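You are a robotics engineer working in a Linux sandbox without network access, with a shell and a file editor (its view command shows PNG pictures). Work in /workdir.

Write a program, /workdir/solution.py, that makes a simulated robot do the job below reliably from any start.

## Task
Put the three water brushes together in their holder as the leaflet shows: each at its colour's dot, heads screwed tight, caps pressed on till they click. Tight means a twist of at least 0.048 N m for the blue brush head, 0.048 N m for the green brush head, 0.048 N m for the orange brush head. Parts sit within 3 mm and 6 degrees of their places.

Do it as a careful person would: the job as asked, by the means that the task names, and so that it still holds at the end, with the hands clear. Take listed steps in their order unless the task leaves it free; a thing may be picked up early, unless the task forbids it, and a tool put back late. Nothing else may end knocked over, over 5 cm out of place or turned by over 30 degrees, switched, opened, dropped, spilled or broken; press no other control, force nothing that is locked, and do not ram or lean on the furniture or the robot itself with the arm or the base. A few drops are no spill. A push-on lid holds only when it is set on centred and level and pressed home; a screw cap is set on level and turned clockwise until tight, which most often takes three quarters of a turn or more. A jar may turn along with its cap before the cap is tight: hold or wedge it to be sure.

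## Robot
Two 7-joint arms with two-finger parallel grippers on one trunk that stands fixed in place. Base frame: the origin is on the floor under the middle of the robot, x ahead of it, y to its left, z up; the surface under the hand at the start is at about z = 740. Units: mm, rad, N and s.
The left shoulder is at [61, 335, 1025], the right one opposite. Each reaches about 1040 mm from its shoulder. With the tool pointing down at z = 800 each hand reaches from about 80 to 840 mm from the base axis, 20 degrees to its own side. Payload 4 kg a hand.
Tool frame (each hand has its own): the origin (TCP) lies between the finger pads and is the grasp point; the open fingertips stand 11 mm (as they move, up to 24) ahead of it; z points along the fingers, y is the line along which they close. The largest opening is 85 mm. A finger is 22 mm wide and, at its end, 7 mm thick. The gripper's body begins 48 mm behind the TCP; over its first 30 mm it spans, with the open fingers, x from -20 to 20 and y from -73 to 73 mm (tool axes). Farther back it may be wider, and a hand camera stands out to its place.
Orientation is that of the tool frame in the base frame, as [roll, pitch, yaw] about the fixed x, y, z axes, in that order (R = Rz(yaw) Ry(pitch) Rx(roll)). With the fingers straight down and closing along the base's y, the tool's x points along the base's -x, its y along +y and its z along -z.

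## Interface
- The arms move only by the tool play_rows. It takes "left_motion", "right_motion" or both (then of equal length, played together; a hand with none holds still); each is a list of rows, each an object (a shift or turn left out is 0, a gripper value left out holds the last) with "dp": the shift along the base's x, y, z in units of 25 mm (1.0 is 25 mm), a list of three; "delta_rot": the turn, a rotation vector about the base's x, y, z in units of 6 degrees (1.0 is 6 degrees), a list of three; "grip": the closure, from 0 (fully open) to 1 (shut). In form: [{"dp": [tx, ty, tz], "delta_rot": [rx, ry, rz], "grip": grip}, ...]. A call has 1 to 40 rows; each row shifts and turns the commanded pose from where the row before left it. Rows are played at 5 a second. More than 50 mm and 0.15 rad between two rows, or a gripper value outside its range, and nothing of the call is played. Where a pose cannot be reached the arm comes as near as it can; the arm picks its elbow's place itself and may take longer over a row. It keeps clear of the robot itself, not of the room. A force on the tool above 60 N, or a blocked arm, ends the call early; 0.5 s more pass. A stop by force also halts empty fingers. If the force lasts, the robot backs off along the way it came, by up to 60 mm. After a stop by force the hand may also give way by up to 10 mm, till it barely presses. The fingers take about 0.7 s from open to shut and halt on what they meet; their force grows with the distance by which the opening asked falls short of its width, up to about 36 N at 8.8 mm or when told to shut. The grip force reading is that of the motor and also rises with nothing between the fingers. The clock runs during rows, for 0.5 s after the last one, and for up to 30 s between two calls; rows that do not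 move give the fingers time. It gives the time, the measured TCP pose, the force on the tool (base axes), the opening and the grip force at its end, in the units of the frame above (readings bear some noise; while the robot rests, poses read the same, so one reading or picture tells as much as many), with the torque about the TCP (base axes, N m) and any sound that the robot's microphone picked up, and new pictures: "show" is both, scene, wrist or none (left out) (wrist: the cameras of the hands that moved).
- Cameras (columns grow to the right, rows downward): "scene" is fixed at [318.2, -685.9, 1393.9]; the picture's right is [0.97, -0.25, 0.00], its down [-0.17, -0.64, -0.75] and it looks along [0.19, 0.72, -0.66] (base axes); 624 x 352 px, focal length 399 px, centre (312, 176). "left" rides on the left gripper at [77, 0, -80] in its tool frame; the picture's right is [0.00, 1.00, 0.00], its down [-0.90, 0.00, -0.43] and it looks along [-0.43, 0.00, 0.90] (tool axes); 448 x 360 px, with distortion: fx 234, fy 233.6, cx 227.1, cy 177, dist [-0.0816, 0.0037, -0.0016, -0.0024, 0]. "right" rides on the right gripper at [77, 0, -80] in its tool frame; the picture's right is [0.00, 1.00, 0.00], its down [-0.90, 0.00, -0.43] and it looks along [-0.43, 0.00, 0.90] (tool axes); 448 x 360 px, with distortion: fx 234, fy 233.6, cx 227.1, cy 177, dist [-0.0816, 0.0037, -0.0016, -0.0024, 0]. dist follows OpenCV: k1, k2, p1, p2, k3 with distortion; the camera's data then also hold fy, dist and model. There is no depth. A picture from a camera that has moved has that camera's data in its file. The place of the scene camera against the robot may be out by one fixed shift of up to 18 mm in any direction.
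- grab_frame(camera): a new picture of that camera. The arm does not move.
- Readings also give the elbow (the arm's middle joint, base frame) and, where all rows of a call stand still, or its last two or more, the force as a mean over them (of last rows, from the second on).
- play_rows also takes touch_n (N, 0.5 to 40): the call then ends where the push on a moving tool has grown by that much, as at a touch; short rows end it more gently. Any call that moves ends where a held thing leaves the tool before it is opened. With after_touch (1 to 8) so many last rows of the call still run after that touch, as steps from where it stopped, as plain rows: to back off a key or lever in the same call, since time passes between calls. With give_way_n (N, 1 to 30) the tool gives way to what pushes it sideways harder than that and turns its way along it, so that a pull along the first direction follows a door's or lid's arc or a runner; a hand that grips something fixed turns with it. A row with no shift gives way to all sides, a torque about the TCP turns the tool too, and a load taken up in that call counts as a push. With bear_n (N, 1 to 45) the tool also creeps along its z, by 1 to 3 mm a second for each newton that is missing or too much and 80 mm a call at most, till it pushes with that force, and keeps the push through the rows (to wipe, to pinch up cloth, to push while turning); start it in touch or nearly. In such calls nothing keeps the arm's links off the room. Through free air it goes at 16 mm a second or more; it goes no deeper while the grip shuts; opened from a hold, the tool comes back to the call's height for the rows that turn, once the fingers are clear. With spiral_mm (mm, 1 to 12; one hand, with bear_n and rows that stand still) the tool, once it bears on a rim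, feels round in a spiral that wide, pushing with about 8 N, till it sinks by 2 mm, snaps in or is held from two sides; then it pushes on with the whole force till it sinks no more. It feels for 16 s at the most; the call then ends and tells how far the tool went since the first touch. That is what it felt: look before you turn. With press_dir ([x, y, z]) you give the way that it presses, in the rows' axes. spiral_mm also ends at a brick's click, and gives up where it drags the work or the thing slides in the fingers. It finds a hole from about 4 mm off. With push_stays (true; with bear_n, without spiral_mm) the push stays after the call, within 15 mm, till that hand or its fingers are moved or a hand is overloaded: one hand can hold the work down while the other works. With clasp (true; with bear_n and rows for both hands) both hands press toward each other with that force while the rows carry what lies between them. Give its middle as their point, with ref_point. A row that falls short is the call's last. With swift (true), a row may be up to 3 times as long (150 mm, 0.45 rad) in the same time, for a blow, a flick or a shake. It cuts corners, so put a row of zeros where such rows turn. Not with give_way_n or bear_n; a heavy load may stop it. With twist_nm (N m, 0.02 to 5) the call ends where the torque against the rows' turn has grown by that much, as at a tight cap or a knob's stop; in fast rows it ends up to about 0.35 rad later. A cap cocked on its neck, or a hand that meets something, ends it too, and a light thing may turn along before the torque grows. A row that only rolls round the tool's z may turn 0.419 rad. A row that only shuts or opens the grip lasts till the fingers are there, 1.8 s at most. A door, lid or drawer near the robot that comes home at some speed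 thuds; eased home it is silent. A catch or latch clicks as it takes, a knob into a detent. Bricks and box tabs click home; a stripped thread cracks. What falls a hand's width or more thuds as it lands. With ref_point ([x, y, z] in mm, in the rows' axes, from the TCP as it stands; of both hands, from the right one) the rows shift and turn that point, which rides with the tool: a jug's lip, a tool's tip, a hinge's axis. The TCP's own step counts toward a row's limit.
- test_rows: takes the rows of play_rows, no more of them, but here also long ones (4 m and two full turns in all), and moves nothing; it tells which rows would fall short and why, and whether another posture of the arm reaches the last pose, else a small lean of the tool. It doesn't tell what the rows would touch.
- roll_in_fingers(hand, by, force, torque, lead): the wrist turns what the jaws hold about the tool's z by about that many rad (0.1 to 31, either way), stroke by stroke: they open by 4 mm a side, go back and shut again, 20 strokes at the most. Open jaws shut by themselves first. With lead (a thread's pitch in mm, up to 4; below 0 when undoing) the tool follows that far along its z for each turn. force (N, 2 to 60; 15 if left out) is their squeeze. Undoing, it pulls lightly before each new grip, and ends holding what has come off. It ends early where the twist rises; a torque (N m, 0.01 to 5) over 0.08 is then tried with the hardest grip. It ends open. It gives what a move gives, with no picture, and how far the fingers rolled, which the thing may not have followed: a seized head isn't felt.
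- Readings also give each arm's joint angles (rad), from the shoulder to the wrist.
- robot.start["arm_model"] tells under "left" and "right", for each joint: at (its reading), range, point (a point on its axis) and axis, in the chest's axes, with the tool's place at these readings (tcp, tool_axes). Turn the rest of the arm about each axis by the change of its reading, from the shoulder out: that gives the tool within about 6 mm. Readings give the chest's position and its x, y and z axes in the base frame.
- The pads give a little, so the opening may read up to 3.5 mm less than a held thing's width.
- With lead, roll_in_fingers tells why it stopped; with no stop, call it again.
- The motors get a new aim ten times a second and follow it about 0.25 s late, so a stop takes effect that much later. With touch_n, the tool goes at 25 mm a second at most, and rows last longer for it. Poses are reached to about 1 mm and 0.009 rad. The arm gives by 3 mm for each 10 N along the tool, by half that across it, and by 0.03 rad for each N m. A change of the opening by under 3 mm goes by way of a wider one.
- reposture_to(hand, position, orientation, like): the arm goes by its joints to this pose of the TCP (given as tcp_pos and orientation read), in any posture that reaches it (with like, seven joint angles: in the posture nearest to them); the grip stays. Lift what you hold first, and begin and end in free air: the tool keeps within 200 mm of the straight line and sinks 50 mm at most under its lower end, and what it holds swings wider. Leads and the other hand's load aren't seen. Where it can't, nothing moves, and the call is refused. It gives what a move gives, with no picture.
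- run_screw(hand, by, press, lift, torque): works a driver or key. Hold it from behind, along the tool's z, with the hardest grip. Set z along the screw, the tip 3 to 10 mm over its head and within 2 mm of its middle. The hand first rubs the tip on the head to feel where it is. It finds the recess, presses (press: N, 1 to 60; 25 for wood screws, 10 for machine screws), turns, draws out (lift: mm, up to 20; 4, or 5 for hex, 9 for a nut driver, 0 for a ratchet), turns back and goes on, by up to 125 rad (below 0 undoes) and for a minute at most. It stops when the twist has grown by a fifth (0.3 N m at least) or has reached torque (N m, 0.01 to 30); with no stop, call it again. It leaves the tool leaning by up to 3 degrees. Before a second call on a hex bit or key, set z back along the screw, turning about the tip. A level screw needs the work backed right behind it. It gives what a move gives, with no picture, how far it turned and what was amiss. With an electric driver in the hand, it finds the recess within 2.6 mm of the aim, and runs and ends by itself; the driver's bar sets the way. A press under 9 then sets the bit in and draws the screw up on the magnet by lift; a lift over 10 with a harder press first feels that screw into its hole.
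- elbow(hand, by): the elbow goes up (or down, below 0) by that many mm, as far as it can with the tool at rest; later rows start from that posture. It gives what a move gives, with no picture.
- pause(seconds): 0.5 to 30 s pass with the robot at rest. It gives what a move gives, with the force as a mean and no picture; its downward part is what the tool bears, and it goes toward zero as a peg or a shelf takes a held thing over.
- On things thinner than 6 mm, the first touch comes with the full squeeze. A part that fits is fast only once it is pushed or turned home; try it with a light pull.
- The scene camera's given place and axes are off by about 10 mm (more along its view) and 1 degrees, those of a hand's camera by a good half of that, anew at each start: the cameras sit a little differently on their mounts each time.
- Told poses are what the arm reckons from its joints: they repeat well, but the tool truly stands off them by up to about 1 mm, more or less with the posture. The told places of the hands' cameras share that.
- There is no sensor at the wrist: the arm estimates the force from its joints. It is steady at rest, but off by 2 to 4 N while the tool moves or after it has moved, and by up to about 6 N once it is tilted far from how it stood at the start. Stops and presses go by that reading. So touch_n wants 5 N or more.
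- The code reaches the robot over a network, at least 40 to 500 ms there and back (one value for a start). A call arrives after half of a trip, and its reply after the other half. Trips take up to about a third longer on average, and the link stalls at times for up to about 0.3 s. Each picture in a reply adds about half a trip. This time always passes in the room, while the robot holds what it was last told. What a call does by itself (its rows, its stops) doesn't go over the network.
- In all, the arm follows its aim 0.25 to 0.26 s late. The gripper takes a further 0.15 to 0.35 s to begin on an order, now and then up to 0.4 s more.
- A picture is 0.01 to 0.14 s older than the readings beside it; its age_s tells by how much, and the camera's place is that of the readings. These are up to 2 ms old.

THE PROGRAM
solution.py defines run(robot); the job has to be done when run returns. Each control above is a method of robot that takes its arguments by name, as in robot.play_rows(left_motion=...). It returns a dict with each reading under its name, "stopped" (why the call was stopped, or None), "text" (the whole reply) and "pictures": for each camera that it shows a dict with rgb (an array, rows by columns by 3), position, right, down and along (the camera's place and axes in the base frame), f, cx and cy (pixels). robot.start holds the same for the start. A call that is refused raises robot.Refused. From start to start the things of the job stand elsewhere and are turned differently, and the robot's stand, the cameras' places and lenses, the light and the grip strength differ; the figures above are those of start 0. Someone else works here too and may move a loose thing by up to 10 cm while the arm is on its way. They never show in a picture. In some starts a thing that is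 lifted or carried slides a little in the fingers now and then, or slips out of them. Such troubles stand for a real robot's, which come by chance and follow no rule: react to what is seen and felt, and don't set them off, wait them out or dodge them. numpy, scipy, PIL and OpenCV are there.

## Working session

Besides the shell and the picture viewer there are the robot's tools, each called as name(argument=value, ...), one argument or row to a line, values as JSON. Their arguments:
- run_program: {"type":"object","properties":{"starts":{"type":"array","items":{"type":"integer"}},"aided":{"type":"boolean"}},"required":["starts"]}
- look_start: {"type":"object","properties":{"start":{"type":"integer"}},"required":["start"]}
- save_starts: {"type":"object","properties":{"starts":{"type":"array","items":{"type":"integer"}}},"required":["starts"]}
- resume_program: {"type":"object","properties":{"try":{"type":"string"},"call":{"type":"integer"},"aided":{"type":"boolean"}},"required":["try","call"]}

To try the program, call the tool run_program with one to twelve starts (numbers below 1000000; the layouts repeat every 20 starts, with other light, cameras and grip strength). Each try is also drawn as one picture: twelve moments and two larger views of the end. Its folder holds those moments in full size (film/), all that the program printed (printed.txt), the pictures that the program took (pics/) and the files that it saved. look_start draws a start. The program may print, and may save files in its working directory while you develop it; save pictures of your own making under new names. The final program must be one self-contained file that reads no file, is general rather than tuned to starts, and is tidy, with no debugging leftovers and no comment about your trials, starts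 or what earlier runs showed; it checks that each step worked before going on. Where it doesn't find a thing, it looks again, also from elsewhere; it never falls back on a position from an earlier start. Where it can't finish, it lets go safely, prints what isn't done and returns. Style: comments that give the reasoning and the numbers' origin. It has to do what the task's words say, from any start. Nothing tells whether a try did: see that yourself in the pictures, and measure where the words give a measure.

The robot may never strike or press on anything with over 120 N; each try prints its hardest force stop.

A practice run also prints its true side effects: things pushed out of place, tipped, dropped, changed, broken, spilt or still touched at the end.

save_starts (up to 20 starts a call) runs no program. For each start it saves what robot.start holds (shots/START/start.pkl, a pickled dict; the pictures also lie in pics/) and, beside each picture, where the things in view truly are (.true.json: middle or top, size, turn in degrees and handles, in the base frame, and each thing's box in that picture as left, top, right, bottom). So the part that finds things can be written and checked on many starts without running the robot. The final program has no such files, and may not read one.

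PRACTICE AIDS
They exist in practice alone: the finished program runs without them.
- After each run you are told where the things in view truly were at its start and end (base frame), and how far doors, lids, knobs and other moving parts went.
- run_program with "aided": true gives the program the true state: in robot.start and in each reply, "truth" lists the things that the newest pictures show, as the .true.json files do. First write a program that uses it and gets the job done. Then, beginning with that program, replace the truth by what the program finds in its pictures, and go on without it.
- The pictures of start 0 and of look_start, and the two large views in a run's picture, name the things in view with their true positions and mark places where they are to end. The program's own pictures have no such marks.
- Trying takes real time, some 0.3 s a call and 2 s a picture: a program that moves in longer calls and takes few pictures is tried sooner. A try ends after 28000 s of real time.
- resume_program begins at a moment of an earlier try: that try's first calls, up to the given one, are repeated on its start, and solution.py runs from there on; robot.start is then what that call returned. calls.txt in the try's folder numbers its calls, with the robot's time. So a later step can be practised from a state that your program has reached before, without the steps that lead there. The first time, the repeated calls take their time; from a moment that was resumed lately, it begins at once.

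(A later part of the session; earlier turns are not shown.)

run_program(
  starts=[124,125,126,127,128,129,130,131,132,133,134,135],
)

```text
start 124: the program ran to its end; ended at 857 s after 480 calls; force stops 0; side effects: none; picture: runs/026_start124/film.png
truly, at the start (base frame, mm): blue brush barrel middle [414.0, 310.0, 764.0], turned -90.0 degrees; green brush barrel middle [414.0, 380.0, 764.0], turned -90.0 degrees; orange brush barrel middle [414.0, 240.0, 764.0], turned -90.0 degrees; blue brush head middle [278.0, -263.0, 784.0], turned -61.0 degrees; blue brush cap middle [428.0, -160.0, 779.0], turned -109.0 degrees; green brush head middle [370.0, -123.0, 784.0], turned -134.0 degrees; green brush cap middle [475.0, -299.0, 779.0], turned -177.0 degrees; orange brush head middle [318.0, -243.0, 784.0], turned -138.0 degrees; orange brush cap middle [487.0, -72.0, 779.0], turned -56.0 degrees; brush holder middle [435.0, 70.0, 775.0], turned -90.0 degrees; drawing board middle [410.0, 70.0, 757.0], turned -90.0 degrees; blue painting shirt middle [701.0, -291.0, 778.0], its own corners (two of the hem, then the upper outer ends) [[678.0, -321.0, 745.0], [688.0, -262.0, 745.0], [668.0, -196.0, 745.0], [744.0, -341.0, 745.0]], the middle of its top edge [705.0, -256.0, 804.0], 18% lying open; water brush leaflet middle [707.0, 64.0, 873.0], turned -90.0 degrees; washing basket middle [695.0, -280.0, 770.0], turned -90.0 degrees
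truly, at the end (base frame, mm): blue brush barrel middle [436.0, 130.0, 815.0], turned 89.0 degrees; green brush barrel middle [436.0, 70.0, 815.0], turned -91.0 degrees; orange brush barrel middle [435.0, 10.0, 815.0], turned -91.0 degrees; blue brush head middle [436.0, 130.0, 882.0], turned -64.0 degrees; blue brush cap middle [436.0, 130.0, 895.0], turned -110.0 degrees; green brush head middle [436.0, 70.0, 882.0], turned -127.0 degrees; green brush cap middle [436.0, 70.0, 895.0], turned 74.0 degrees; orange brush head middle [435.0, 10.0, 882.0], turned -150.0 degrees; orange brush cap middle [435.0, 10.0, 895.0], turned -46.0 degrees; brush holder middle [435.0, 71.0, 775.0], turned -90.0 degrees; drawing board middle [410.0, 70.0, 757.0], turned -90.0 degrees; water brush leaflet middle [707.0, 64.0, 873.0], turned -90.0 degrees
Trying again: the green cap slipped out of the fingers.
All three brushes are put together.

start 125: the program ran to its end; ended at 894 s after 397 calls; force stops 0; side effects: none; picture: runs/026_start125/film.png
truly, at the start (base frame, mm): blue brush barrel middle [414.0, 210.0, 764.0], turned -90.0 degrees; green brush barrel middle [414.0, 280.0, 764.0], turned -90.0 degrees; orange brush barrel middle [414.0, 140.0, 764.0], turned -90.0 degrees; blue brush head middle [362.0, -386.0, 784.0], turned 97.0 degrees; blue brush cap middle [490.0, -299.0, 779.0], turned 127.0 degrees; green brush head middle [381.0, -165.0, 784.0], turned 152.0 degrees; green brush cap middle [398.0, -418.0, 761.0], turned 48.0 degrees; orange brush head middle [326.0, -288.0, 784.0], turned -102.0 degrees; orange brush cap middle [511.0, -210.0, 779.0], turned 104.0 degrees; water brush leaflet middle [728.0, -31.0, 873.0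], turned -92.0 degrees; brush holder middle [435.0, -30.0, 775.0], turned -90.0 degrees; drawing board middle [410.0, -30.0, 757.0], turned -90.0 degrees; blue painting shirt middle [701.0, -391.0, 778.0], its own corners (two of the hem, then the upper outer ends) [[678.0, -421.0, 745.0], [688.0, -362.0, 745.0], [669.0, -296.0, 745.0], [744.0, -441.0, 745.0]], the middle of its top edge [705.0, -356.0, 804.0], 18% lying open; yellow painting shirt middle [689.0, 331.0, 778.0], its own corners (two of the hem, then the upper outer ends) [[712.0, 361.0, 745.0], [702.0, 303.0, 745.0], [721.0, 237.0, 745.0], [646.0, 382.0, 745.0]], the middle of its top edge [685.0, 296.0, 804.0], 17% lying open; washing basket middle [695.0, -380.0, 770.0], turned -90.0 degrees; washing basket middle [695.0, 320.0, 770.0], turned -90.0 degrees
truly, at the end (base frame, mm): blue brush barrel middle [436.0, 31.0, 815.0], turned -90.0 degrees; green brush barrel middle [435.0, -29.0, 815.0], turned -91.0 degrees; orange brush barrel middle [435.0, -90.0, 815.0], turned -91.0 degrees; blue brush head middle [436.0, 31.0, 882.0], turned 170.0 degrees; blue brush cap middle [436.0, 31.0, 895.0], turned 135.0 degrees; green brush head middle [435.0, -29.0, 882.0], turned 151.0 degrees; green brush cap middle [435.0, -29.0, 895.0], turned 57.0 degrees; orange brush head middle [435.0, -90.0, 882.0], turned -29.0 degrees; orange brush cap middle [435.0, -90.0, 895.0], turned 108.0 degrees; brush holder middle [435.0, -29.0, 775.0], turned -90.0 degrees; drawing board middle [410.0, -30.0, 757.0], turned -90.0 degrees; water brush leaflet middle [728.0, -31.0, 873.0], turned -92.0 degrees; yellow painting shirt middle [689.0, 331.0, 778.0], its own corners (two of the hem, then the upper outer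 ends) [[712.0, 361.0, 745.0], [702.0, 303.0, 745.0], [721.0, 237.0, 745.0], [646.0, 382.0, 745.0]], the middle of its top edge [685.0, 296.0, 804.0], 17% lying open; washing basket middle [695.0, 320.0, 770.0], turned -90.0 degrees
All three brushes are put together.

start 126: the program ran to its end; ended at 704 s after 353 calls; force stops 0; side effects: none; picture: runs/026_start126/film.png
truly, at the start (base frame, mm): blue brush barrel middle [464.0, 210.0, 764.0], turned -90.0 degrees; green brush barrel middle [464.0, 280.0, 764.0], turned -90.0 degrees; orange brush barrel middle [464.0, 140.0, 764.0], turned -90.0 degrees; blue brush head middle [371.0, -326.0, 784.0], turned 177.0 degrees; blue brush cap middle [515.0, -270.0, 779.0], turned -90.0 degrees; green brush head middle [367.0, -178.0, 784.0], turned -89.0 degrees; green brush cap middle [489.0, -437.0, 761.0], turned 141.0 degrees; orange brush head middle [470.0, -276.0, 784.0], turned 41.0 degrees; orange brush cap middle [559.0, -199.0, 779.0], turned -45.0 degrees; brush holder middle [485.0, -30.0, 775.0], turned -90.0 degrees; water brush leaflet middle [748.0, -27.0, 873.0], turned -90.0 degrees; drawing board middle [460.0, -30.0, 757.0], turned -90.0 degrees; yellow painting shirt middle [739.0, 331.0, 778.0], its own corners (two of the hem, then the upper outer ends) [[762.0, 361.0, 745.0], [752.0, 303.0, 745.0], [771.0, 237.0, 745.0], [696.0, 382.0, 745.0]], the middle of its top edge [735.0, 296.0, 804.0], 17% lying open; washing basket middle [745.0, 320.0, 770.0], turned -90.0 degrees; blue painting shirt middle [751.0, -391.0, 778.0], its own corners (two of the hem, then the upper outer ends) [[728.0, -421.0, 745.0], [738.0, -362.0, 745.0], [719.0, -296.0, 745.0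], [794.0, -441.0, 745.0]], the middle of its top edge [755.0, -356.0, 804.0], 18% lying open; washing basket middle [745.0, -380.0, 770.0], turned -90.0 degrees
truly, at the end (base frame, mm): blue brush barrel middle [486.0, 31.0, 815.0], turned -91.0 degrees; green brush barrel middle [485.0, -29.0, 815.0], turned -90.0 degrees; orange brush barrel middle [485.0, -89.0, 815.0], turned -91.0 degrees; blue brush head middle [486.0, 31.0, 882.0], turned 169.0 degrees; blue brush cap middle [486.0, 31.0, 895.0], turned -88.0 degrees; green brush head middle [485.0, -29.0, 882.0], turned -70.0 degrees; green brush cap middle [485.0, -29.0, 895.0], turned 139.0 degrees; orange brush head middle [485.0, -89.0, 882.0], turned 41.0 degrees; orange brush cap middle [485.0, -89.0, 895.0], turned -46.0 degrees; brush holder middle [485.0, -29.0, 775.0], turned -90.0 degrees; drawing board middle [460.0, -30.0, 757.0], turned -90.0 degrees; water brush leaflet middle [748.0, -27.0, 873.0], turned -90.0 degrees
All three brushes are put together.

start 127: the program ran to its end; ended at 855 s after 422 calls; force stops 0; side effects: none; picture: runs/026_start127/film.png
truly, at the start (base frame, mm): blue brush barrel middle [514.0, 210.0, 764.0], turned -90.0 degrees; green brush barrel middle [514.0, 280.0, 764.0], turned -90.0 degrees; orange brush barrel middle [514.0, 140.0, 764.0], turned -90.0 degrees; blue brush head middle [387.0, -301.0, 784.0], turned -95.0 degrees; blue brush cap middle [610.0, -225.0, 779.0], turned -88.0 degrees; green brush head middle [478.0, -98.0, 784.0], turned -128.0 degrees; green brush cap middle [500.0, -285.0, 779.0], turned 69.0 degrees; orange brush head middle [431.0, -227.0, 784.0], turned -161.0 degrees; orange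 brush cap middle [638.0, -194.0, 779.0], turned 22.0 degrees; brush holder middle [535.0, -30.0, 775.0], turned -90.0 degrees; drawing board middle [510.0, -30.0, 757.0], turned -90.0 degrees; water brush leaflet middle [816.0, -31.0, 873.0], turned -89.0 degrees; yellow painting shirt middle [789.0, 331.0, 778.0], its own corners (two of the hem, then the upper outer ends) [[812.0, 361.0, 745.0], [802.0, 303.0, 745.0], [821.0, 237.0, 745.0], [746.0, 382.0, 745.0]], the middle of its top edge [785.0, 296.0, 804.0], 17% lying open; washing basket middle [795.0, 320.0, 770.0], turned -90.0 degrees
truly, at the end (base frame, mm): blue brush barrel middle [535.0, 31.0, 815.0], turned -90.0 degrees; green brush barrel middle [535.0, -29.0, 815.0], turned -91.0 degrees; orange brush barrel middle [535.0, -89.0, 815.0], turned -90.0 degrees; blue brush head middle [535.0, 31.0, 882.0], turned -19.0 degrees; blue brush cap middle [535.0, 31.0, 895.0], turned -87.0 degrees; green brush head middle [535.0, -29.0, 882.0], turned -27.0 degrees; green brush cap middle [535.0, -29.0, 895.0], turned 73.0 degrees; orange brush head middle [535.0, -89.0, 882.0], turned -121.0 degrees; orange brush cap middle [535.0, -89.0, 895.0], turned 25.0 degrees; brush holder middle [535.0, -29.0, 775.0], turned -90.0 degrees; drawing board middle [510.0, -30.0, 757.0], turned -90.0 degrees; water brush leaflet middle [816.0, -31.0, 873.0], turned -89.0 degrees
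Trying again: the blue head has slid in the fingers.
All three brushes are put together.

start 128: the program ran to its end; ended at 805 s after 384 calls; force stops 0; side effects: none; picture: runs/026_start128/film.png
truly, at the start (base frame, mm): blue brush barrel middle [464.0, 160.0, 764.0], turned -90.0 degrees; green brush barrel middle [464.0, 230.0, 764.0], turned -90.0 degrees; orange brush barrel middle [464.0, 90.0, 764.0], turned -90.0 degrees; blue brush head middle [354.0, -375.0, 784.0], turned -142.0 degrees; blue brush cap middle [483.0, -344.0, 779.0], turned 21.0 degrees; green brush head middle [427.0, -144.0, 784.0], turned -154.0 degrees; green brush cap middle [560.0, -380.0, 779.0], turned -105.0 degrees; orange brush head middle [379.0, -273.0, 784.0], turned -9.0 degrees; orange brush cap middle [487.0, -229.0, 779.0], turned -179.0 degrees; brush holder middle [485.0, -80.0, 775.0], turned -90.0 degrees; water brush leaflet middle [755.0, -80.0, 873.0], turned -90.0 degrees; drawing board middle [460.0, -80.0, 757.0], turned -90.0 degrees; blue painting shirt middle [751.0, -441.0, 778.0], its own corners (two of the hem, then the upper outer ends) [[728.0, -471.0, 745.0], [738.0, -412.0, 745.0], [719.0, -346.0, 745.0], [794.0, -491.0, 745.0]], the middle of its top edge [755.0, -406.0, 804.0], 18% lying open; washing basket middle [745.0, -430.0, 770.0], turned -90.0 degrees; yellow painting shirt middle [739.0, 281.0, 778.0], its own corners (two of the hem, then the upper outer ends) [[762.0, 311.0, 745.0], [752.0, 253.0, 745.0], [772.0, 187.0, 745.0], [696.0, 332.0, 745.0]], the middle of its top edge [735.0, 246.0, 804.0], 17% lying open
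truly, at the end (base frame, mm): blue brush barrel middle [486.0, -20.0, 815.0], turned -91.0 degrees; green brush barrel middle [486.0, -80.0, 815.0], turned -90.0 degrees; orange brush barrel middle [485.0, -140.0, 815.0], turned -91.0 degrees; blue brush head middle [486.0, -20.0, 882.0], turned -121.0 degrees; blue brush cap middle [486.0, -20.0, 895.0], turned 16.0 degrees; green brush head middle [486.0, -80.0, 882.0], turned -107.0 degrees; green brush cap middle [486.0, -80.0, 895.0], turned -99.0 degrees; orange brush head middle [485.0, -140.0, 882.0], turned -14.0 degrees; orange brush cap middle [485.0, -140.0, 895.0], turned -178.0 degrees; brush holder middle [485.0, -80.0, 775.0], turned -90.0 degrees; drawing board middle [460.0, -80.0, 757.0], turned -90.0 degrees; water brush leaflet middle [755.0, -80.0, 873.0], turned -90.0 degrees
All three brushes are put together.

start 129: the program ran to its end; ended at 741 s after 365 calls; force stops 0; side effects: none; picture: runs/026_start129/film.png
truly, at the start (base frame, mm): blue brush barrel middle [465.0, 310.0, 764.0], turned -90.0 degrees; green brush barrel middle [465.0, 380.0, 764.0], turned -90.0 degrees; orange brush barrel middle [465.0, 240.0, 764.0], turned -90.0 degrees; blue brush head middle [329.0, -216.0, 784.0], turned 7.0 degrees; blue brush cap middle [515.0, -170.0, 779.0], turned -90.0 degrees; green brush head middle [361.0, -6.0, 784.0], turned 109.0 degrees; green brush cap middle [434.0, -263.0, 779.0], turned -66.0 degrees; orange brush head middle [318.0, -120.0, 784.0], turned 105.0 degrees; orange brush cap middle [452.0, -102.0, 779.0], turned 162.0 degrees; brush holder middle [485.0, 70.0, 775.0], turned -90.0 degrees; drawing board middle [460.0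, 70.0, 757.0], turned -90.0 degrees; water brush leaflet middle [755.0, 70.0, 873.0], turned -90.0 degrees
truly, at the end (base frame, mm): blue brush barrel middle [485.0, 130.0, 815.0], turned -90.0 degrees; green brush barrel middle [485.0, 71.0, 815.0], turned -88.0 degrees; orange brush barrel middle [486.0, 10.0, 815.0], turned -90.0 degrees; blue brush head middle [485.0, 130.0, 882.0], turned 10.0 degrees; blue brush cap middle [485.0, 130.0, 895.0], turned -94.0 degrees; green brush head middle [485.0, 71.0, 882.0], turned 109.0 degrees; green brush cap middle [485.0, 71.0, 895.0], turned -54.0 degrees; orange brush head middle [486.0, 10.0, 882.0], turned -170.0 degrees; orange brush cap middle [486.0, 10.0, 895.0], turned 171.0 degrees; brush holder middle [485.0, 70.0, 775.0], turned -90.0 degrees; drawing board middle [460.0, 70.0, 757.0], turned -90.0 degrees; water brush leaflet middle [755.0, 70.0, 873.0], turned -90.0 degrees
All three brushes are put together.

start 130: the program ran to its end; ended at 768 s after 359 calls; force stops 0; side effects: none; picture: runs/026_start130/film.png
truly, at the start (base frame, mm): blue brush barrel middle [415.0, 360.0, 764.0], turned -90.0 degrees; green brush barrel middle [415.0, 430.0, 764.0], turned -90.0 degrees; orange brush barrel middle [415.0, 290.0, 764.0], turned -90.0 degrees; blue brush head middle [283.0, -137.0, 784.0], turned -65.0 degrees; blue brush cap middle [410.0, -52.0, 779.0], turned -79.0 degrees; green brush head middle [339.0, 35.0, 784.0], turned 135.0 degrees; green brush cap middle [419.0, -150.0, 779.0], turned 147.0 degrees; orange brush head middle [279.0, -30.0, 784.0], turned -91.0 degrees; orange brush cap middle [488.0, -2.0, 779.0], turned 16.0 degrees;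 yellow painting shirt middle [690.0, 481.0, 778.0], its own corners (two of the hem, then the upper outer ends) [[712.0, 511.0, 745.0], [702.0, 453.0, 745.0], [722.0, 386.0, 745.0], [646.0, 531.0, 745.0]], the middle of its top edge [685.0, 446.0, 804.0], 17% lying open; washing basket middle [695.0, 470.0, 770.0], turned -90.0 degrees; brush holder middle [435.0, 120.0, 775.0], turned -90.0 degrees; drawing board middle [410.0, 120.0, 757.0], turned -90.0 degrees; water brush leaflet middle [721.0, 122.0, 873.0], turned -88.0 degrees; blue painting shirt middle [700.0, -241.0, 778.0], its own corners (two of the hem, then the upper outer ends) [[678.0, -271.0, 745.0], [688.0, -213.0, 745.0], [668.0, -146.0, 745.0], [744.0, -291.0, 745.0]], the middle of its top edge [705.0, -206.0, 804.0], 18% lying open; washing basket middle [695.0, -230.0, 770.0], turned -90.0 degrees
truly, at the end (base frame, mm): blue brush barrel middle [436.0, 180.0, 815.0], turned 90.0 degrees; green brush barrel middle [436.0, 120.0, 815.0], turned 90.0 degrees; orange brush barrel middle [436.0, 60.0, 815.0], turned -90.0 degrees; blue brush head middle [436.0, 180.0, 882.0], turned -62.0 degrees; blue brush cap middle [436.0, 180.0, 895.0], turned -80.0 degrees; green brush head middle [436.0, 120.0, 882.0], turned 177.0 degrees; green brush cap middle [436.0, 120.0, 895.0], turned 157.0 degrees; orange brush head middle [436.0, 60.0, 882.0], turned -100.0 degrees; orange brush cap middle [436.0, 60.0, 895.0], turned 19.0 degrees; brush holder middle [436.0, 120.0, 775.0], turned -90.0 degrees; drawing board middle [410.0, 120.0, 757.0], turned -90.0 degrees; water brush leaflet middle [721.0, 122.0, 873.0], turned -88.0 degrees
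All three brushes are put together.

start 131: the program ran to its end; ended at 744 s after 375 calls; force stops 0; side effects: none; picture: runs/026_start131/film.png
truly, at the start (base frame, mm): blue brush barrel middle [414.0, 360.0, 764.0], turned -90.0 degrees; green brush barrel middle [414.0, 430.0, 764.0], turned -90.0 degrees; orange brush barrel middle [414.0, 290.0, 764.0], turned -90.0 degrees; blue brush head middle [408.0, -221.0, 784.0], turned 153.0 degrees; blue brush cap middle [517.0, -143.0, 779.0], turned 78.0 degrees; green brush head middle [406.0, -44.0, 784.0], turned -26.0 degrees; green brush cap middle [474.0, -247.0, 779.0], turned 46.0 degrees; orange brush head middle [307.0, -107.0, 784.0], turned 3.0 degrees; orange brush cap middle [534.0, -87.0, 779.0], turned 28.0 degrees; brush holder middle [435.0, 120.0, 775.0], turned -90.0 degrees; water brush leaflet middle [705.0, 120.0, 873.0], turned -90.0 degrees; blue painting shirt middle [701.0, -241.0, 778.0], its own corners (two of the hem, then the upper outer ends) [[678.0, -271.0, 745.0], [688.0, -212.0, 745.0], [668.0, -146.0, 745.0], [744.0, -291.0, 745.0]], the middle of its top edge [705.0, -206.0, 804.0], 18% lying open; drawing board middle [410.0, 120.0, 757.0], turned -90.0 degrees; washing basket middle [695.0, -230.0, 770.0], turned -90.0 degrees; yellow painting shirt middle [689.0, 481.0, 778.0], its own corners (two of the hem, then the upper outer ends) [[712.0, 511.0, 745.0], [702.0, 453.0, 745.0], [721.0, 387.0, 745.0], [646.0, 532.0, 745.0]], the middle of its top edge [685.0, 446.0, 804.0], 17% lying open; washing basket middle [695.0, 470.0, 770.0], turned -90.0 degrees
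truly, at the end (base frame, mm): blue brush barrel middle [436.0, 180.0, 815.0], turned 90.0 degrees; green brush barrel middle [436.0, 120.0, 815.0], turned 90.0 degrees; orange brush barrel middle [436.0, 59.0, 815.0], turned -91.0 degrees; blue brush head middle [436.0, 180.0, 882.0], turned 152.0 degrees; blue brush cap middle [436.0, 180.0, 895.0], turned 80.0 degrees; green brush head middle [436.0, 120.0, 882.0], turned 31.0 degrees; green brush cap middle [436.0, 120.0, 895.0], turned 47.0 degrees; orange brush head middle [436.0, 59.0, 882.0], turned -6.0 degrees; orange brush cap middle [436.0, 59.0, 895.0], turned 22.0 degrees; brush holder middle [436.0, 120.0, 775.0], turned -90.0 degrees; drawing board middle [410.0, 120.0, 757.0], turned -90.0 degrees; water brush leaflet middle [705.0, 120.0, 873.0], turned -90.0 degrees; yellow painting shirt middle [689.0, 481.0, 778.0], its own corners (two of the hem, then the upper outer ends) [[712.0, 511.0, 745.0], [702.0, 453.0, 745.0], [721.0, 387.0, 745.0], [646.0, 532.0, 745.0]], the middle of its top edge [685.0, 446.0, 804.0], 17% lying open; washing basket middle [695.0, 470.0, 770.0], turned -90.0 degrees
All three brushes are put together.

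start 132: the program ran to its end; ended at 749 s after 365 calls; force stops 0; side effects: none; picture: runs/026_start132/film.png
truly, at the start (base frame, mm): blue brush barrel middle [515.0, 310.0, 764.0], turned -90.0 degrees; green brush barrel middle [515.0, 380.0, 764.0], turned -90.0 degrees; orange brush barrel middle [515.0, 240.0, 764.0], turned -90.0 degrees; blue brush head middle [474.0, -214.0, 784.0], turned -84.0 degrees; blue brush cap middle [598.0, -142.0, 779.0], turned 146.0 degrees; green brush head middle [421.0, -93.0, 784.0], turned 69.0 degrees; green brush cap middle [626.0, -296.0, 779.0], turned 117.0 degrees; orange brush head middle [478.0, -133.0, 784.0], turned -14.0 degrees; orange brush cap middle [579.0, -113.0, 779.0], turned -95.0 degrees; brush holder middle [535.0, 70.0, 775.0], turned -90.0 degrees; drawing board middle [510.0, 70.0, 757.0], turned -90.0 degrees
truly, at the end (base frame, mm): blue brush barrel middle [536.0, 130.0, 815.0], turned -91.0 degrees; green brush barrel middle [535.0, 70.0, 815.0], turned -91.0 degrees; orange brush barrel middle [535.0, 10.0, 815.0], turned -90.0 degrees; blue brush head middle [536.0, 130.0, 882.0], turned -76.0 degrees; blue brush cap middle [536.0, 130.0, 895.0], turned 136.0 degrees; green brush head middle [535.0, 70.0, 882.0], turned 71.0 degrees; green brush cap middle [535.0, 70.0, 895.0], turned 122.0 degrees; orange brush head middle [535.0, 10.0, 882.0], turned -1.0 degrees; orange brush cap middle [535.0, 10.0, 895.0], turned -93.0 degrees; brush holder middle [535.0, 70.0, 775.0], turned -90.0 degrees; drawing board middle [510.0, 70.0, 757.0], turned -90.0 degrees; water brush leaflet middle [810.0, 68.0, 873.0], turned -91.0 degrees
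All three brushes are put together.

start 133: the program ran to its end; ended at 805 s after 385 calls; force stops 0; side effects: none; picture: runs/026_start133/film.png
truly, at the start (base frame, mm): blue brush barrel middle [464.0, 210.0, 764.0], turned -90.0 degrees; green brush barrel middle [464.0, 280.0, 764.0], turned -90.0 degrees; orange brush barrel middle [464.0, 140.0, 764.0], turned -90.0 degrees; blue brush head middle [369.0, -360.0, 784.0], turned 116.0 degrees; blue brush cap middle [567.0, -261.0, 779.0], turned -155.0 degrees; green brush head middle [339.0, -222.0, 784.0], turned -50.0 degrees; green brush cap middle [529.0, -437.0, 747.0], turned 180.0 degrees; orange brush head middle [461.0, -310.0, 784.0], turned -50.0 degrees; orange brush cap middle [489.0, -163.0, 779.0], turned -54.0 degrees; brush holder middle [485.0, -30.0, 775.0], turned -90.0 degrees; drawing board middle [460.0, -30.0, 757.0], turned -90.0 degrees; blue painting shirt middle [751.0, -391.0, 778.0], its own corners (two of the hem, then the upper outer ends) [[728.0, -421.0, 745.0], [738.0, -362.0, 745.0], [719.0, -296.0, 745.0], [794.0, -441.0, 745.0]], the middle of its top edge [755.0, -356.0, 804.0], 18% lying open; washing basket middle [745.0, -380.0, 770.0], turned -90.0 degrees
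truly, at the end (base frame, mm): blue brush barrel middle [485.0, 30.0, 815.0], turned -91.0 degrees; green brush barrel middle [485.0, -30.0, 815.0], turned -91.0 degrees; orange brush barrel middle [485.0, -90.0, 815.0], turned -90.0 degrees; blue brush head middle [485.0, 30.0, 882.0], turned 109.0 degrees; blue brush cap middle [485.0, 30.0, 895.0], turned -158.0 degrees; green brush head middle [485.0, -30.0, 882.0], turned -17.0 degrees; green brush cap middle [485.0, -30.0, 895.0], turned -156.0 degrees; orange brush head middle [485.0, -90.0, 882.0], turned 10.0 degrees; orange brush cap middle [485.0, -90.0, 895.0], turned -50.0 degrees; brush holder middle [485.0, -30.0, 775.0], turned -90.0 degrees; drawing board middle [460.0, -30.0, 757.0], turned -90.0 degrees; water brush leaflet middle [804.0, -32.0, 873.0], turned -92.0 degrees
All three brushes are put together.

start 134: the program ran to its end; ended at 1159 s after 619 calls; force stops 0; side effects: none; picture: runs/026_start134/film.png
truly, at the start (base frame, mm): blue brush barrel middle [514.0, 160.0, 764.0], turned -90.0 degrees; green brush barrel middle [514.0, 230.0, 764.0], turned -90.0 degrees; orange brush barrel middle [514.0, 90.0, 764.0], turned -90.0 degrees; blue brush head middle [505.0, -523.0, 747.0], turned 160.0 degrees; blue brush cap middle [504.0, -302.0, 779.0], turned -35.0 degrees; green brush head middle [418.0, -242.0, 784.0], turned -151.0 degrees; green brush cap middle [536.0, -370.0, 779.0], turned -109.0 degrees; orange brush head middle [448.0, -303.0, 784.0], turned 48.0 degrees; orange brush cap middle [630.0, -240.0, 779.0], turned -133.0 degrees; brush holder middle [535.0, -80.0, 775.0], turned -90.0 degrees; drawing board middle [510.0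, -80.0, 757.0], turned -90.0 degrees; water brush leaflet middle [805.0, -80.0, 873.0], turned -90.0 degrees; blue painting shirt middle [801.0, -441.0, 778.0], its own corners (two of the hem, then the upper outer ends) [[778.0, -470.0, 745.0], [788.0, -412.0, 745.0], [769.0, -346.0, 745.0], [844.0, -491.0, 745.0]], the middle of its top edge [805.0, -406.0, 804.0], 18% lying open
truly, at the end (base frame, mm): blue brush barrel middle [536.0, -20.0, 815.0], turned -90.0 degrees; green brush barrel middle [536.0, -80.0, 815.0], turned -91.0 degrees; orange brush barrel middle [535.0, -140.0, 815.0], turned -91.0 degrees; blue brush head middle [536.0, -20.0, 882.0], turned 167.0 degrees; blue brush cap middle [536.0, -20.0, 895.0], turned -95.0 degrees; green brush head middle [536.0, -80.0, 882.0], turned -155.0 degrees; green brush cap middle [536.0, -80.0, 895.0], turned -143.0 degrees; orange brush head middle [535.0, -140.0, 882.0], turned 85.0 degrees; orange brush cap middle [535.0, -140.0, 895.0], turned -127.0 degrees; brush holder middle [535.0, -80.0, 775.0], turned -90.0 degrees; drawing board middle [510.0, -80.0, 757.0], turned -90.0 degrees; water brush leaflet middle [805.0, -80.0, 873.0], turned -90.0 degrees
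Trying again: the green cap slipped out of the fingers.
Trying again: the blue cap slipped out of the fingers.
Trying again: the fingers did not close on the blue cap.
All three brushes are put together.

start 135: the program ran to its end; ended at 779 s after 405 calls; force stops 0; side effects: none; picture: runs/026_start135/film.png
truly, at the start (base frame, mm): blue brush barrel middle [564.0, 160.0, 764.0], turned -90.0 degrees; green brush barrel middle [564.0, 230.0, 764.0], turned -90.0 degrees; orange brush barrel middle [564.0, 90.0, 764.0], turned -90.0 degrees; blue brush head middle [536.0, -449.0, 784.0], turned -113.0 degrees; blue brush cap middle [688.0, -362.0, 779.0], turned -62.0 degrees; green brush head middle [525.0, -221.0, 784.0], turned 39.0 degrees; green brush cap middle [697.0, -404.0, 779.0], turned 56.0 degrees; orange brush head middle [483.0, -353.0, 784.0], turned 160.0 degrees; orange brush cap middle [673.0, -207.0, 779.0], turned 177.0 degrees; brush holder middle [585.0, -80.0, 775.0], turned -90.0 degrees; drawing board middle [560.0, -80.0, 757.0], turned -90.0 degrees; blue painting shirt middle [851.0, -441.0, 778.0], its own corners (two of the hem, then the upper outer ends) [[828.0, -470.0, 745.0], [838.0, -412.0, 745.0], [819.0, -346.0, 745.0], [894.0, -491.0, 745.0]], the middle of its top edge [855.0, -406.0, 804.0], 18% lying open; washing basket middle [845.0, -430.0, 770.0], turned -90.0 degrees
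truly, at the end (base frame, mm): blue brush barrel middle [586.0, -19.0, 815.0], turned -90.0 degrees; green brush barrel middle [586.0, -79.0, 815.0], turned -91.0 degrees; orange brush barrel middle [586.0, -139.0, 815.0], turned -91.0 degrees; blue brush head middle [586.0, -19.0, 882.0], turned -117.0 degrees; blue brush cap middle [586.0, -19.0, 895.0], turned -61.0 degrees; green brush head middle [586.0, -79.0, 882.0], turned 121.0 degrees; green brush cap middle [586.0, -79.0, 895.0], turned 52.0 degrees; orange brush head middle [586.0, -139.0, 882.0], turned 162.0 degrees; orange brush cap middle [586.0, -139.0, 895.0], turned 169.0 degrees; brush holder middle [586.0, -79.0, 775.0], turned -90.0 degrees; drawing board middle [560.0, -80.0, 757.0], turned -90.0 degrees; water brush leaflet middle [879.0, -75.0, 873.0], turned -90.0 degrees
All three brushes are put together.
```

View /workdir/runs/026_start134/film.png

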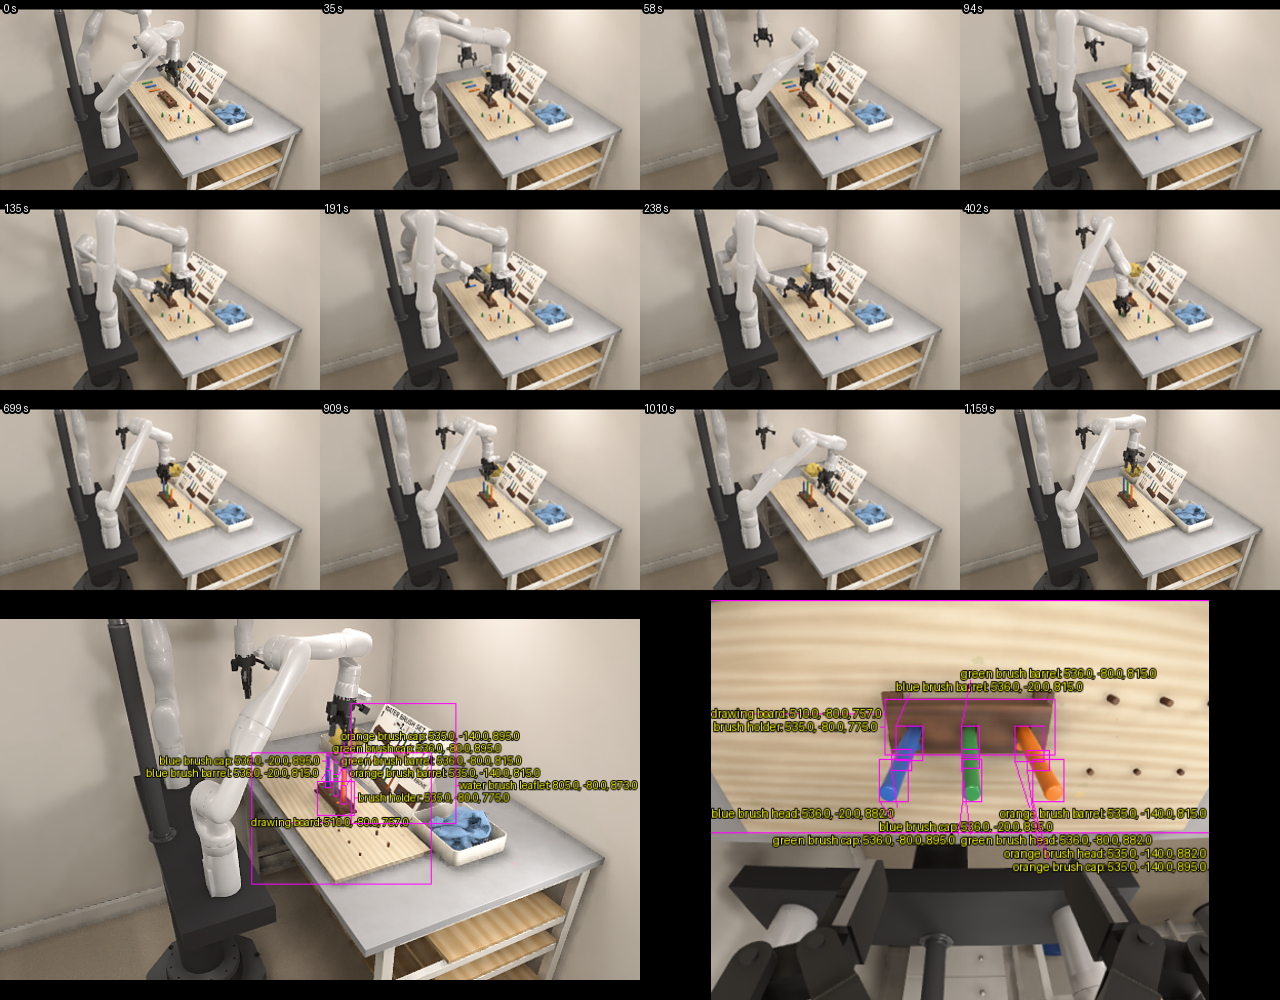

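```bash
cd /workdir && ls runs/026_start134 && for s in 124 125 126 127 128 129 130 131 132 133 134 135; do echo "== $s"; cat runs/026_start$s/printed.txt | cut -c1-200; done; sed -n 1,12p runs/026_start134/calls.txt | cut -c1-260
```

```text
calls.txt
film
film.png
pics
printed.txt
solution.py
== 124
Trying again: the green cap slipped out of the fingers.
All three brushes are put together.
== 125
All three brushes are put together.
== 126
All three brushes are put together.
== 127
Trying again: the blue head has slid in the fingers.
All three brushes are put together.
== 128
All three brushes are put together.
== 129
All three brushes are put together.
== 130
All three brushes are put together.
== 131
All three brushes are put together.
== 132
All three brushes are put together.
== 133
All three brushes are put together.
== 134
Trying again: the green cap slipped out of the fingers.
Trying again: the blue cap slipped out of the fingers.
Trying again: the fingers did not close on the blue cap.
All three brushes are put together.
== 135
All three brushes are put together.
1 0.3 s test_rows
2 3.6 s play_rows
3 3.9 s test_rows
4 5.0 s play_rows
5 6.3 s play_rows
6 7.9 s play_rows
7 8.1 s grab_frame
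8 8.9 s test_rows
9 10.6 s play_rows
10 12.3 s play_rows
11 14.0 s play_rows
12 15.2 s play_rows
```

```bash
cd /workdir && cmp solution.py runs/026_start134/solution.py && echo identical && cat src/10_head.py && wc -l src/*.py
```

```text
identical
"""Put three water brushes together in their holder, in the leaflet's order: barrels, heads, caps.

Each hand first finds how its camera truly sits, by looking at the holder from several sides.
Parts are then found by fitting their outlines to the pictures, looked at again just before each
grip and each placing, and set home by touch. Whenever a check fails, the part is put down or
looked for anew and the step is planned afresh from what the cameras show.

Units are mm, degrees (unless named otherwise), N and s, in the robot's base frame.
"""
import collections
import contextlib
import copy
import itertools

import cv2
import numpy as np
from scipy.optimize import least_squares
from scipy.spatial.distance import cdist
from scipy.spatial.transform import Rotation

HANDS = ("left", "right")
KINDS = ("barrel", "head", "cap")
COLOURS = ("orange", "green", "blue")
UP = np.array([0.0, 0.0, 1.0])

# The set's measures, as pictures of it give them. The holder's frame has its origin in the
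# middle of its top, y along the row of holes and the dots on the -x side.
TABLE_Z = 740.0          # from the robot's description; only a first guess
BOARD_THICK = 18.0
HOLDER_HIGH = 34.0
HOLDER_HALF = (28.0, 90.0)
SLOTS = (-60.0, 0.0, 60.0)
HOLE_HALF = (7.1, 8.6)
HOLE_DEEP = 26.0
DOT_X, DOT_R = -18.0, 5.5
BOARD_X, BOARD_Y = (-190.0, 140.0), (-380.0, 380.0)
PEGS = [(x, y) for x in (-70.0, 30.0) for y in (-170.0, -240.0, -310.0)]
BRACKETS = [(x * i, y * j) for x, y in ((33.0, 80.0), (33.0, 95.0), (18.0, 95.0))
            for i in (-1, 1) for j in (-1, 1)]
PEG_HIGH = 16.0          # the brackets that hold the holder's corners are as high
WALL_Y = 605.0           # a wall ends the table on the left
# A basket stands behind the board on each side. These are the lines that its near walls' middles
# follow, the radius of its corners and the height of its rim.
BASKET_X, BASKET_Y, BASKET_ROUND, BASKET_RIM = 161.0, 235.0, 20.0, 8.0

# Each part as convex pieces, each piece as rings of (height over the foot, radius). The last
# piece of a barrel (its neck) and of a head (its bristles) is white, not coloured.
SHAPE = {
    "barrel": [[(0, 6.5), (2, 8), (88, 8), (90, 7)], [(90, 4.4), (99, 4.4)]],
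    "head": [[(0, 7.5), (18, 7.5)], [(18, 5.2), (24, 5.2), (36, 2.6)], [(36, 2.6), (42, 2.6), (52, 0.3)]],
    "cap": [[(0, 7), (41, 7), (42, 6)]],
}
COLOURED = {"barrel": 1, "head": 2, "cap": 1}            # how many of the pieces are coloured
MIDDLE = {"barrel": 45.0, "head": 14.0, "cap": 21.0}     # of the coloured pieces, over the foot
LENGTH = {"barrel": 99.0, "head": 52.0, "cap": 42.0}
WIDTH = {"barrel": 16.0, "head": 15.0, "cap": 14.0}
FLAT_WIDTH = 13.0                                        # a barrel is flattened along its x
LYING_AXIS = {"barrel": 6.5, "head": 7.5, "cap": 7.0}    # height of the axis when it lies
# A finished part's foot over the holder's top: each sits on the shoulder of the one below.
SEAT = {"barrel": -HOLE_DEEP, "head": -HOLE_DEEP + 90.0, "cap": -HOLE_DEEP + 90.0 + 18.0}
BRUSH_HIGH = SEAT["cap"] + LENGTH["cap"]
# How far over its seat a part rests until it is fastened: a head's thread begins 3 mm below the
# neck's rim, a cap stops 1.5 mm short of its snap.
LOOSE = {"barrel": 0.0, "head": 6.0, "cap": 1.5}


class Trouble(Exception):
    """A step did not come out as planned, so the job has to look again."""


class Halt(Exception):
    """Going on would do harm."""


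def unit(v):
    return v / np.maximum(np.linalg.norm(v, axis=-1, keepdims=True), 1e-9)


def turn(rotvec):
    return Rotation.from_rotvec(rotvec).as_matrix()


def about_y(deg):
    c, s = np.cos(np.radians(deg)), np.sin(np.radians(deg))
    return np.array([[c, 0.0, s], [0.0, 1.0, 0.0], [-s, 0.0, c]])


def about_z(deg):
    c, s = np.cos(np.radians(deg)), np.sin(np.radians(deg))
    return np.array([[c, -s, 0.0], [s, c, 0.0], [0.0, 0.0, 1.0]])


def heading(v):
    return float(np.degrees(np.arctan2(v[1], v[0])))


def wrap(deg):
    return (deg + 180.0) % 360.0 - 180.0


def angle_between(a, b):
    return float(np.degrees(np.arccos(np.clip(unit(a) @ unit(b), -1.0, 1.0))))


class Pose:
    """A frame: origin p and axes R (as columns). For a part, p is its foot and z its axis."""

    def __init__(self, p, R=None):
        self.p = np.array(p, float)
        self.R = np.eye(3) if R is None else np.array(R, float)

    @property
    def axis(self):
        return self.R[:, 2]

    @property
    def lean(self):
        return angle_between(self.axis, UP)

    def at(self, local):
        return np.asarray(local, float) @ self.R.T + self.p

    def along(self, heights):
        """Points on the z axis."""
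        return self.p + np.multiply.outer(np.asarray(heights, float), self.axis)

    def local(self, points):
        return (np.asarray(points, float) - self.p) @ self.R

    def __mul__(self, other):
        return Pose(self.at(other.p), self.R @ other.R)

    def inverse(self):
        return Pose(-self.R.T @ self.p, self.R.T)

    def shifted(self, by):
        return Pose(self.p + by, self.R)

    def raised(self, by):
        return self.shifted(by * UP)

    def nudged(self, step, pivot=(0.0, 0.0, 0.0)):
        """Shifted by step[:3] and turned by step[3:] (rad) about a pivot, all in its own axes."""
        rot = turn(step[3:])
        return self * Pose(step[:3] + pivot - rot @ pivot, rot)


# ---------------------------------------------------------------------------- the gripper

DOWN = np.diag([-1.0, 1.0, -1.0])
FULL_OPENING = 85.0
FINGERTIP = 24.0         # ahead of the TCP, with the fingers nearly shut
PAD_HALF = 11.0
CAMERA = (77.0, 0.0, -80.0)


def tool_pose(p, yaw, tilt=0.0):
    """The fingers always close level. A tilt above 0 lifts the camera's side of the hand."""
    return Pose(p, about_z(yaw) @ about_y(tilt) @ DOWN)


def yaw_and_tilt(tool):
    yaw = heading(tool.R[:, 1]) - 90.0
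    x, _, z = about_z(-yaw) @ tool.axis
    return yaw, float(np.degrees(np.arctan2(-x, -z)))


def gripper_boxes(opening):
    """The hand as boxes (low and high corner) in the tool's frame; the first eight are fingers.

    The tips draw back on an arc as they open, to 11 mm at the full opening. What the fingers
    sweep in closing on a part counts as hand too, or they might take a second thing with it.
    """
    half, tip = opening / 2, FINGERTIP - (opening - 12.0) ** 2 / 410.0
    core = WIDTH["barrel"] / 2
    one_side = [(PAD_HALF, half, half + 8, tip - 16, tip), (14, half, half + 17, -14, tip - 16),
                (20, half, half + 28, -32, -14), (20, half, min(half + 41, 73), -48, -32),
                (PAD_HALF, core, half, -14, FINGERTIP), (20, core, half, -48, -14)]
    boxes = [np.sort([(-x, side * inner, back), (x, side * outer, front)], axis=0)
             for x, inner, outer, back, front in one_side for side in (-1, 1)]
    return np.array(boxes + [((-20, -73, -78), (20, 73, -48)),          # knuckles and palm
                             ((-45, -30, -350), (45, 30, -78)),         # round body and wrist,
                             ((-30, -45, -350), (30, 45, -78)),         # as two boxes
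                             ((40, -17, -130), (103, 17, -70)),         # camera on its stalk
                             ((30, -47, -178), (80, 47, -140)),         # housing above it
                             ((-60, -18, -130), (-40, 18, -80))], float)  # plug opposite


def box_corners(boxes):
    pick = np.array(list(itertools.product((0, 1), repeat=3)))
    return boxes[:, pick, np.arange(3)]
  191 src/10_head.py
  460 src/20_vision.py
  283 src/25_scene.py
  306 src/30_arm.py
  223 src/40_plan.py
  470 src/50_job.py
 1933 total
```

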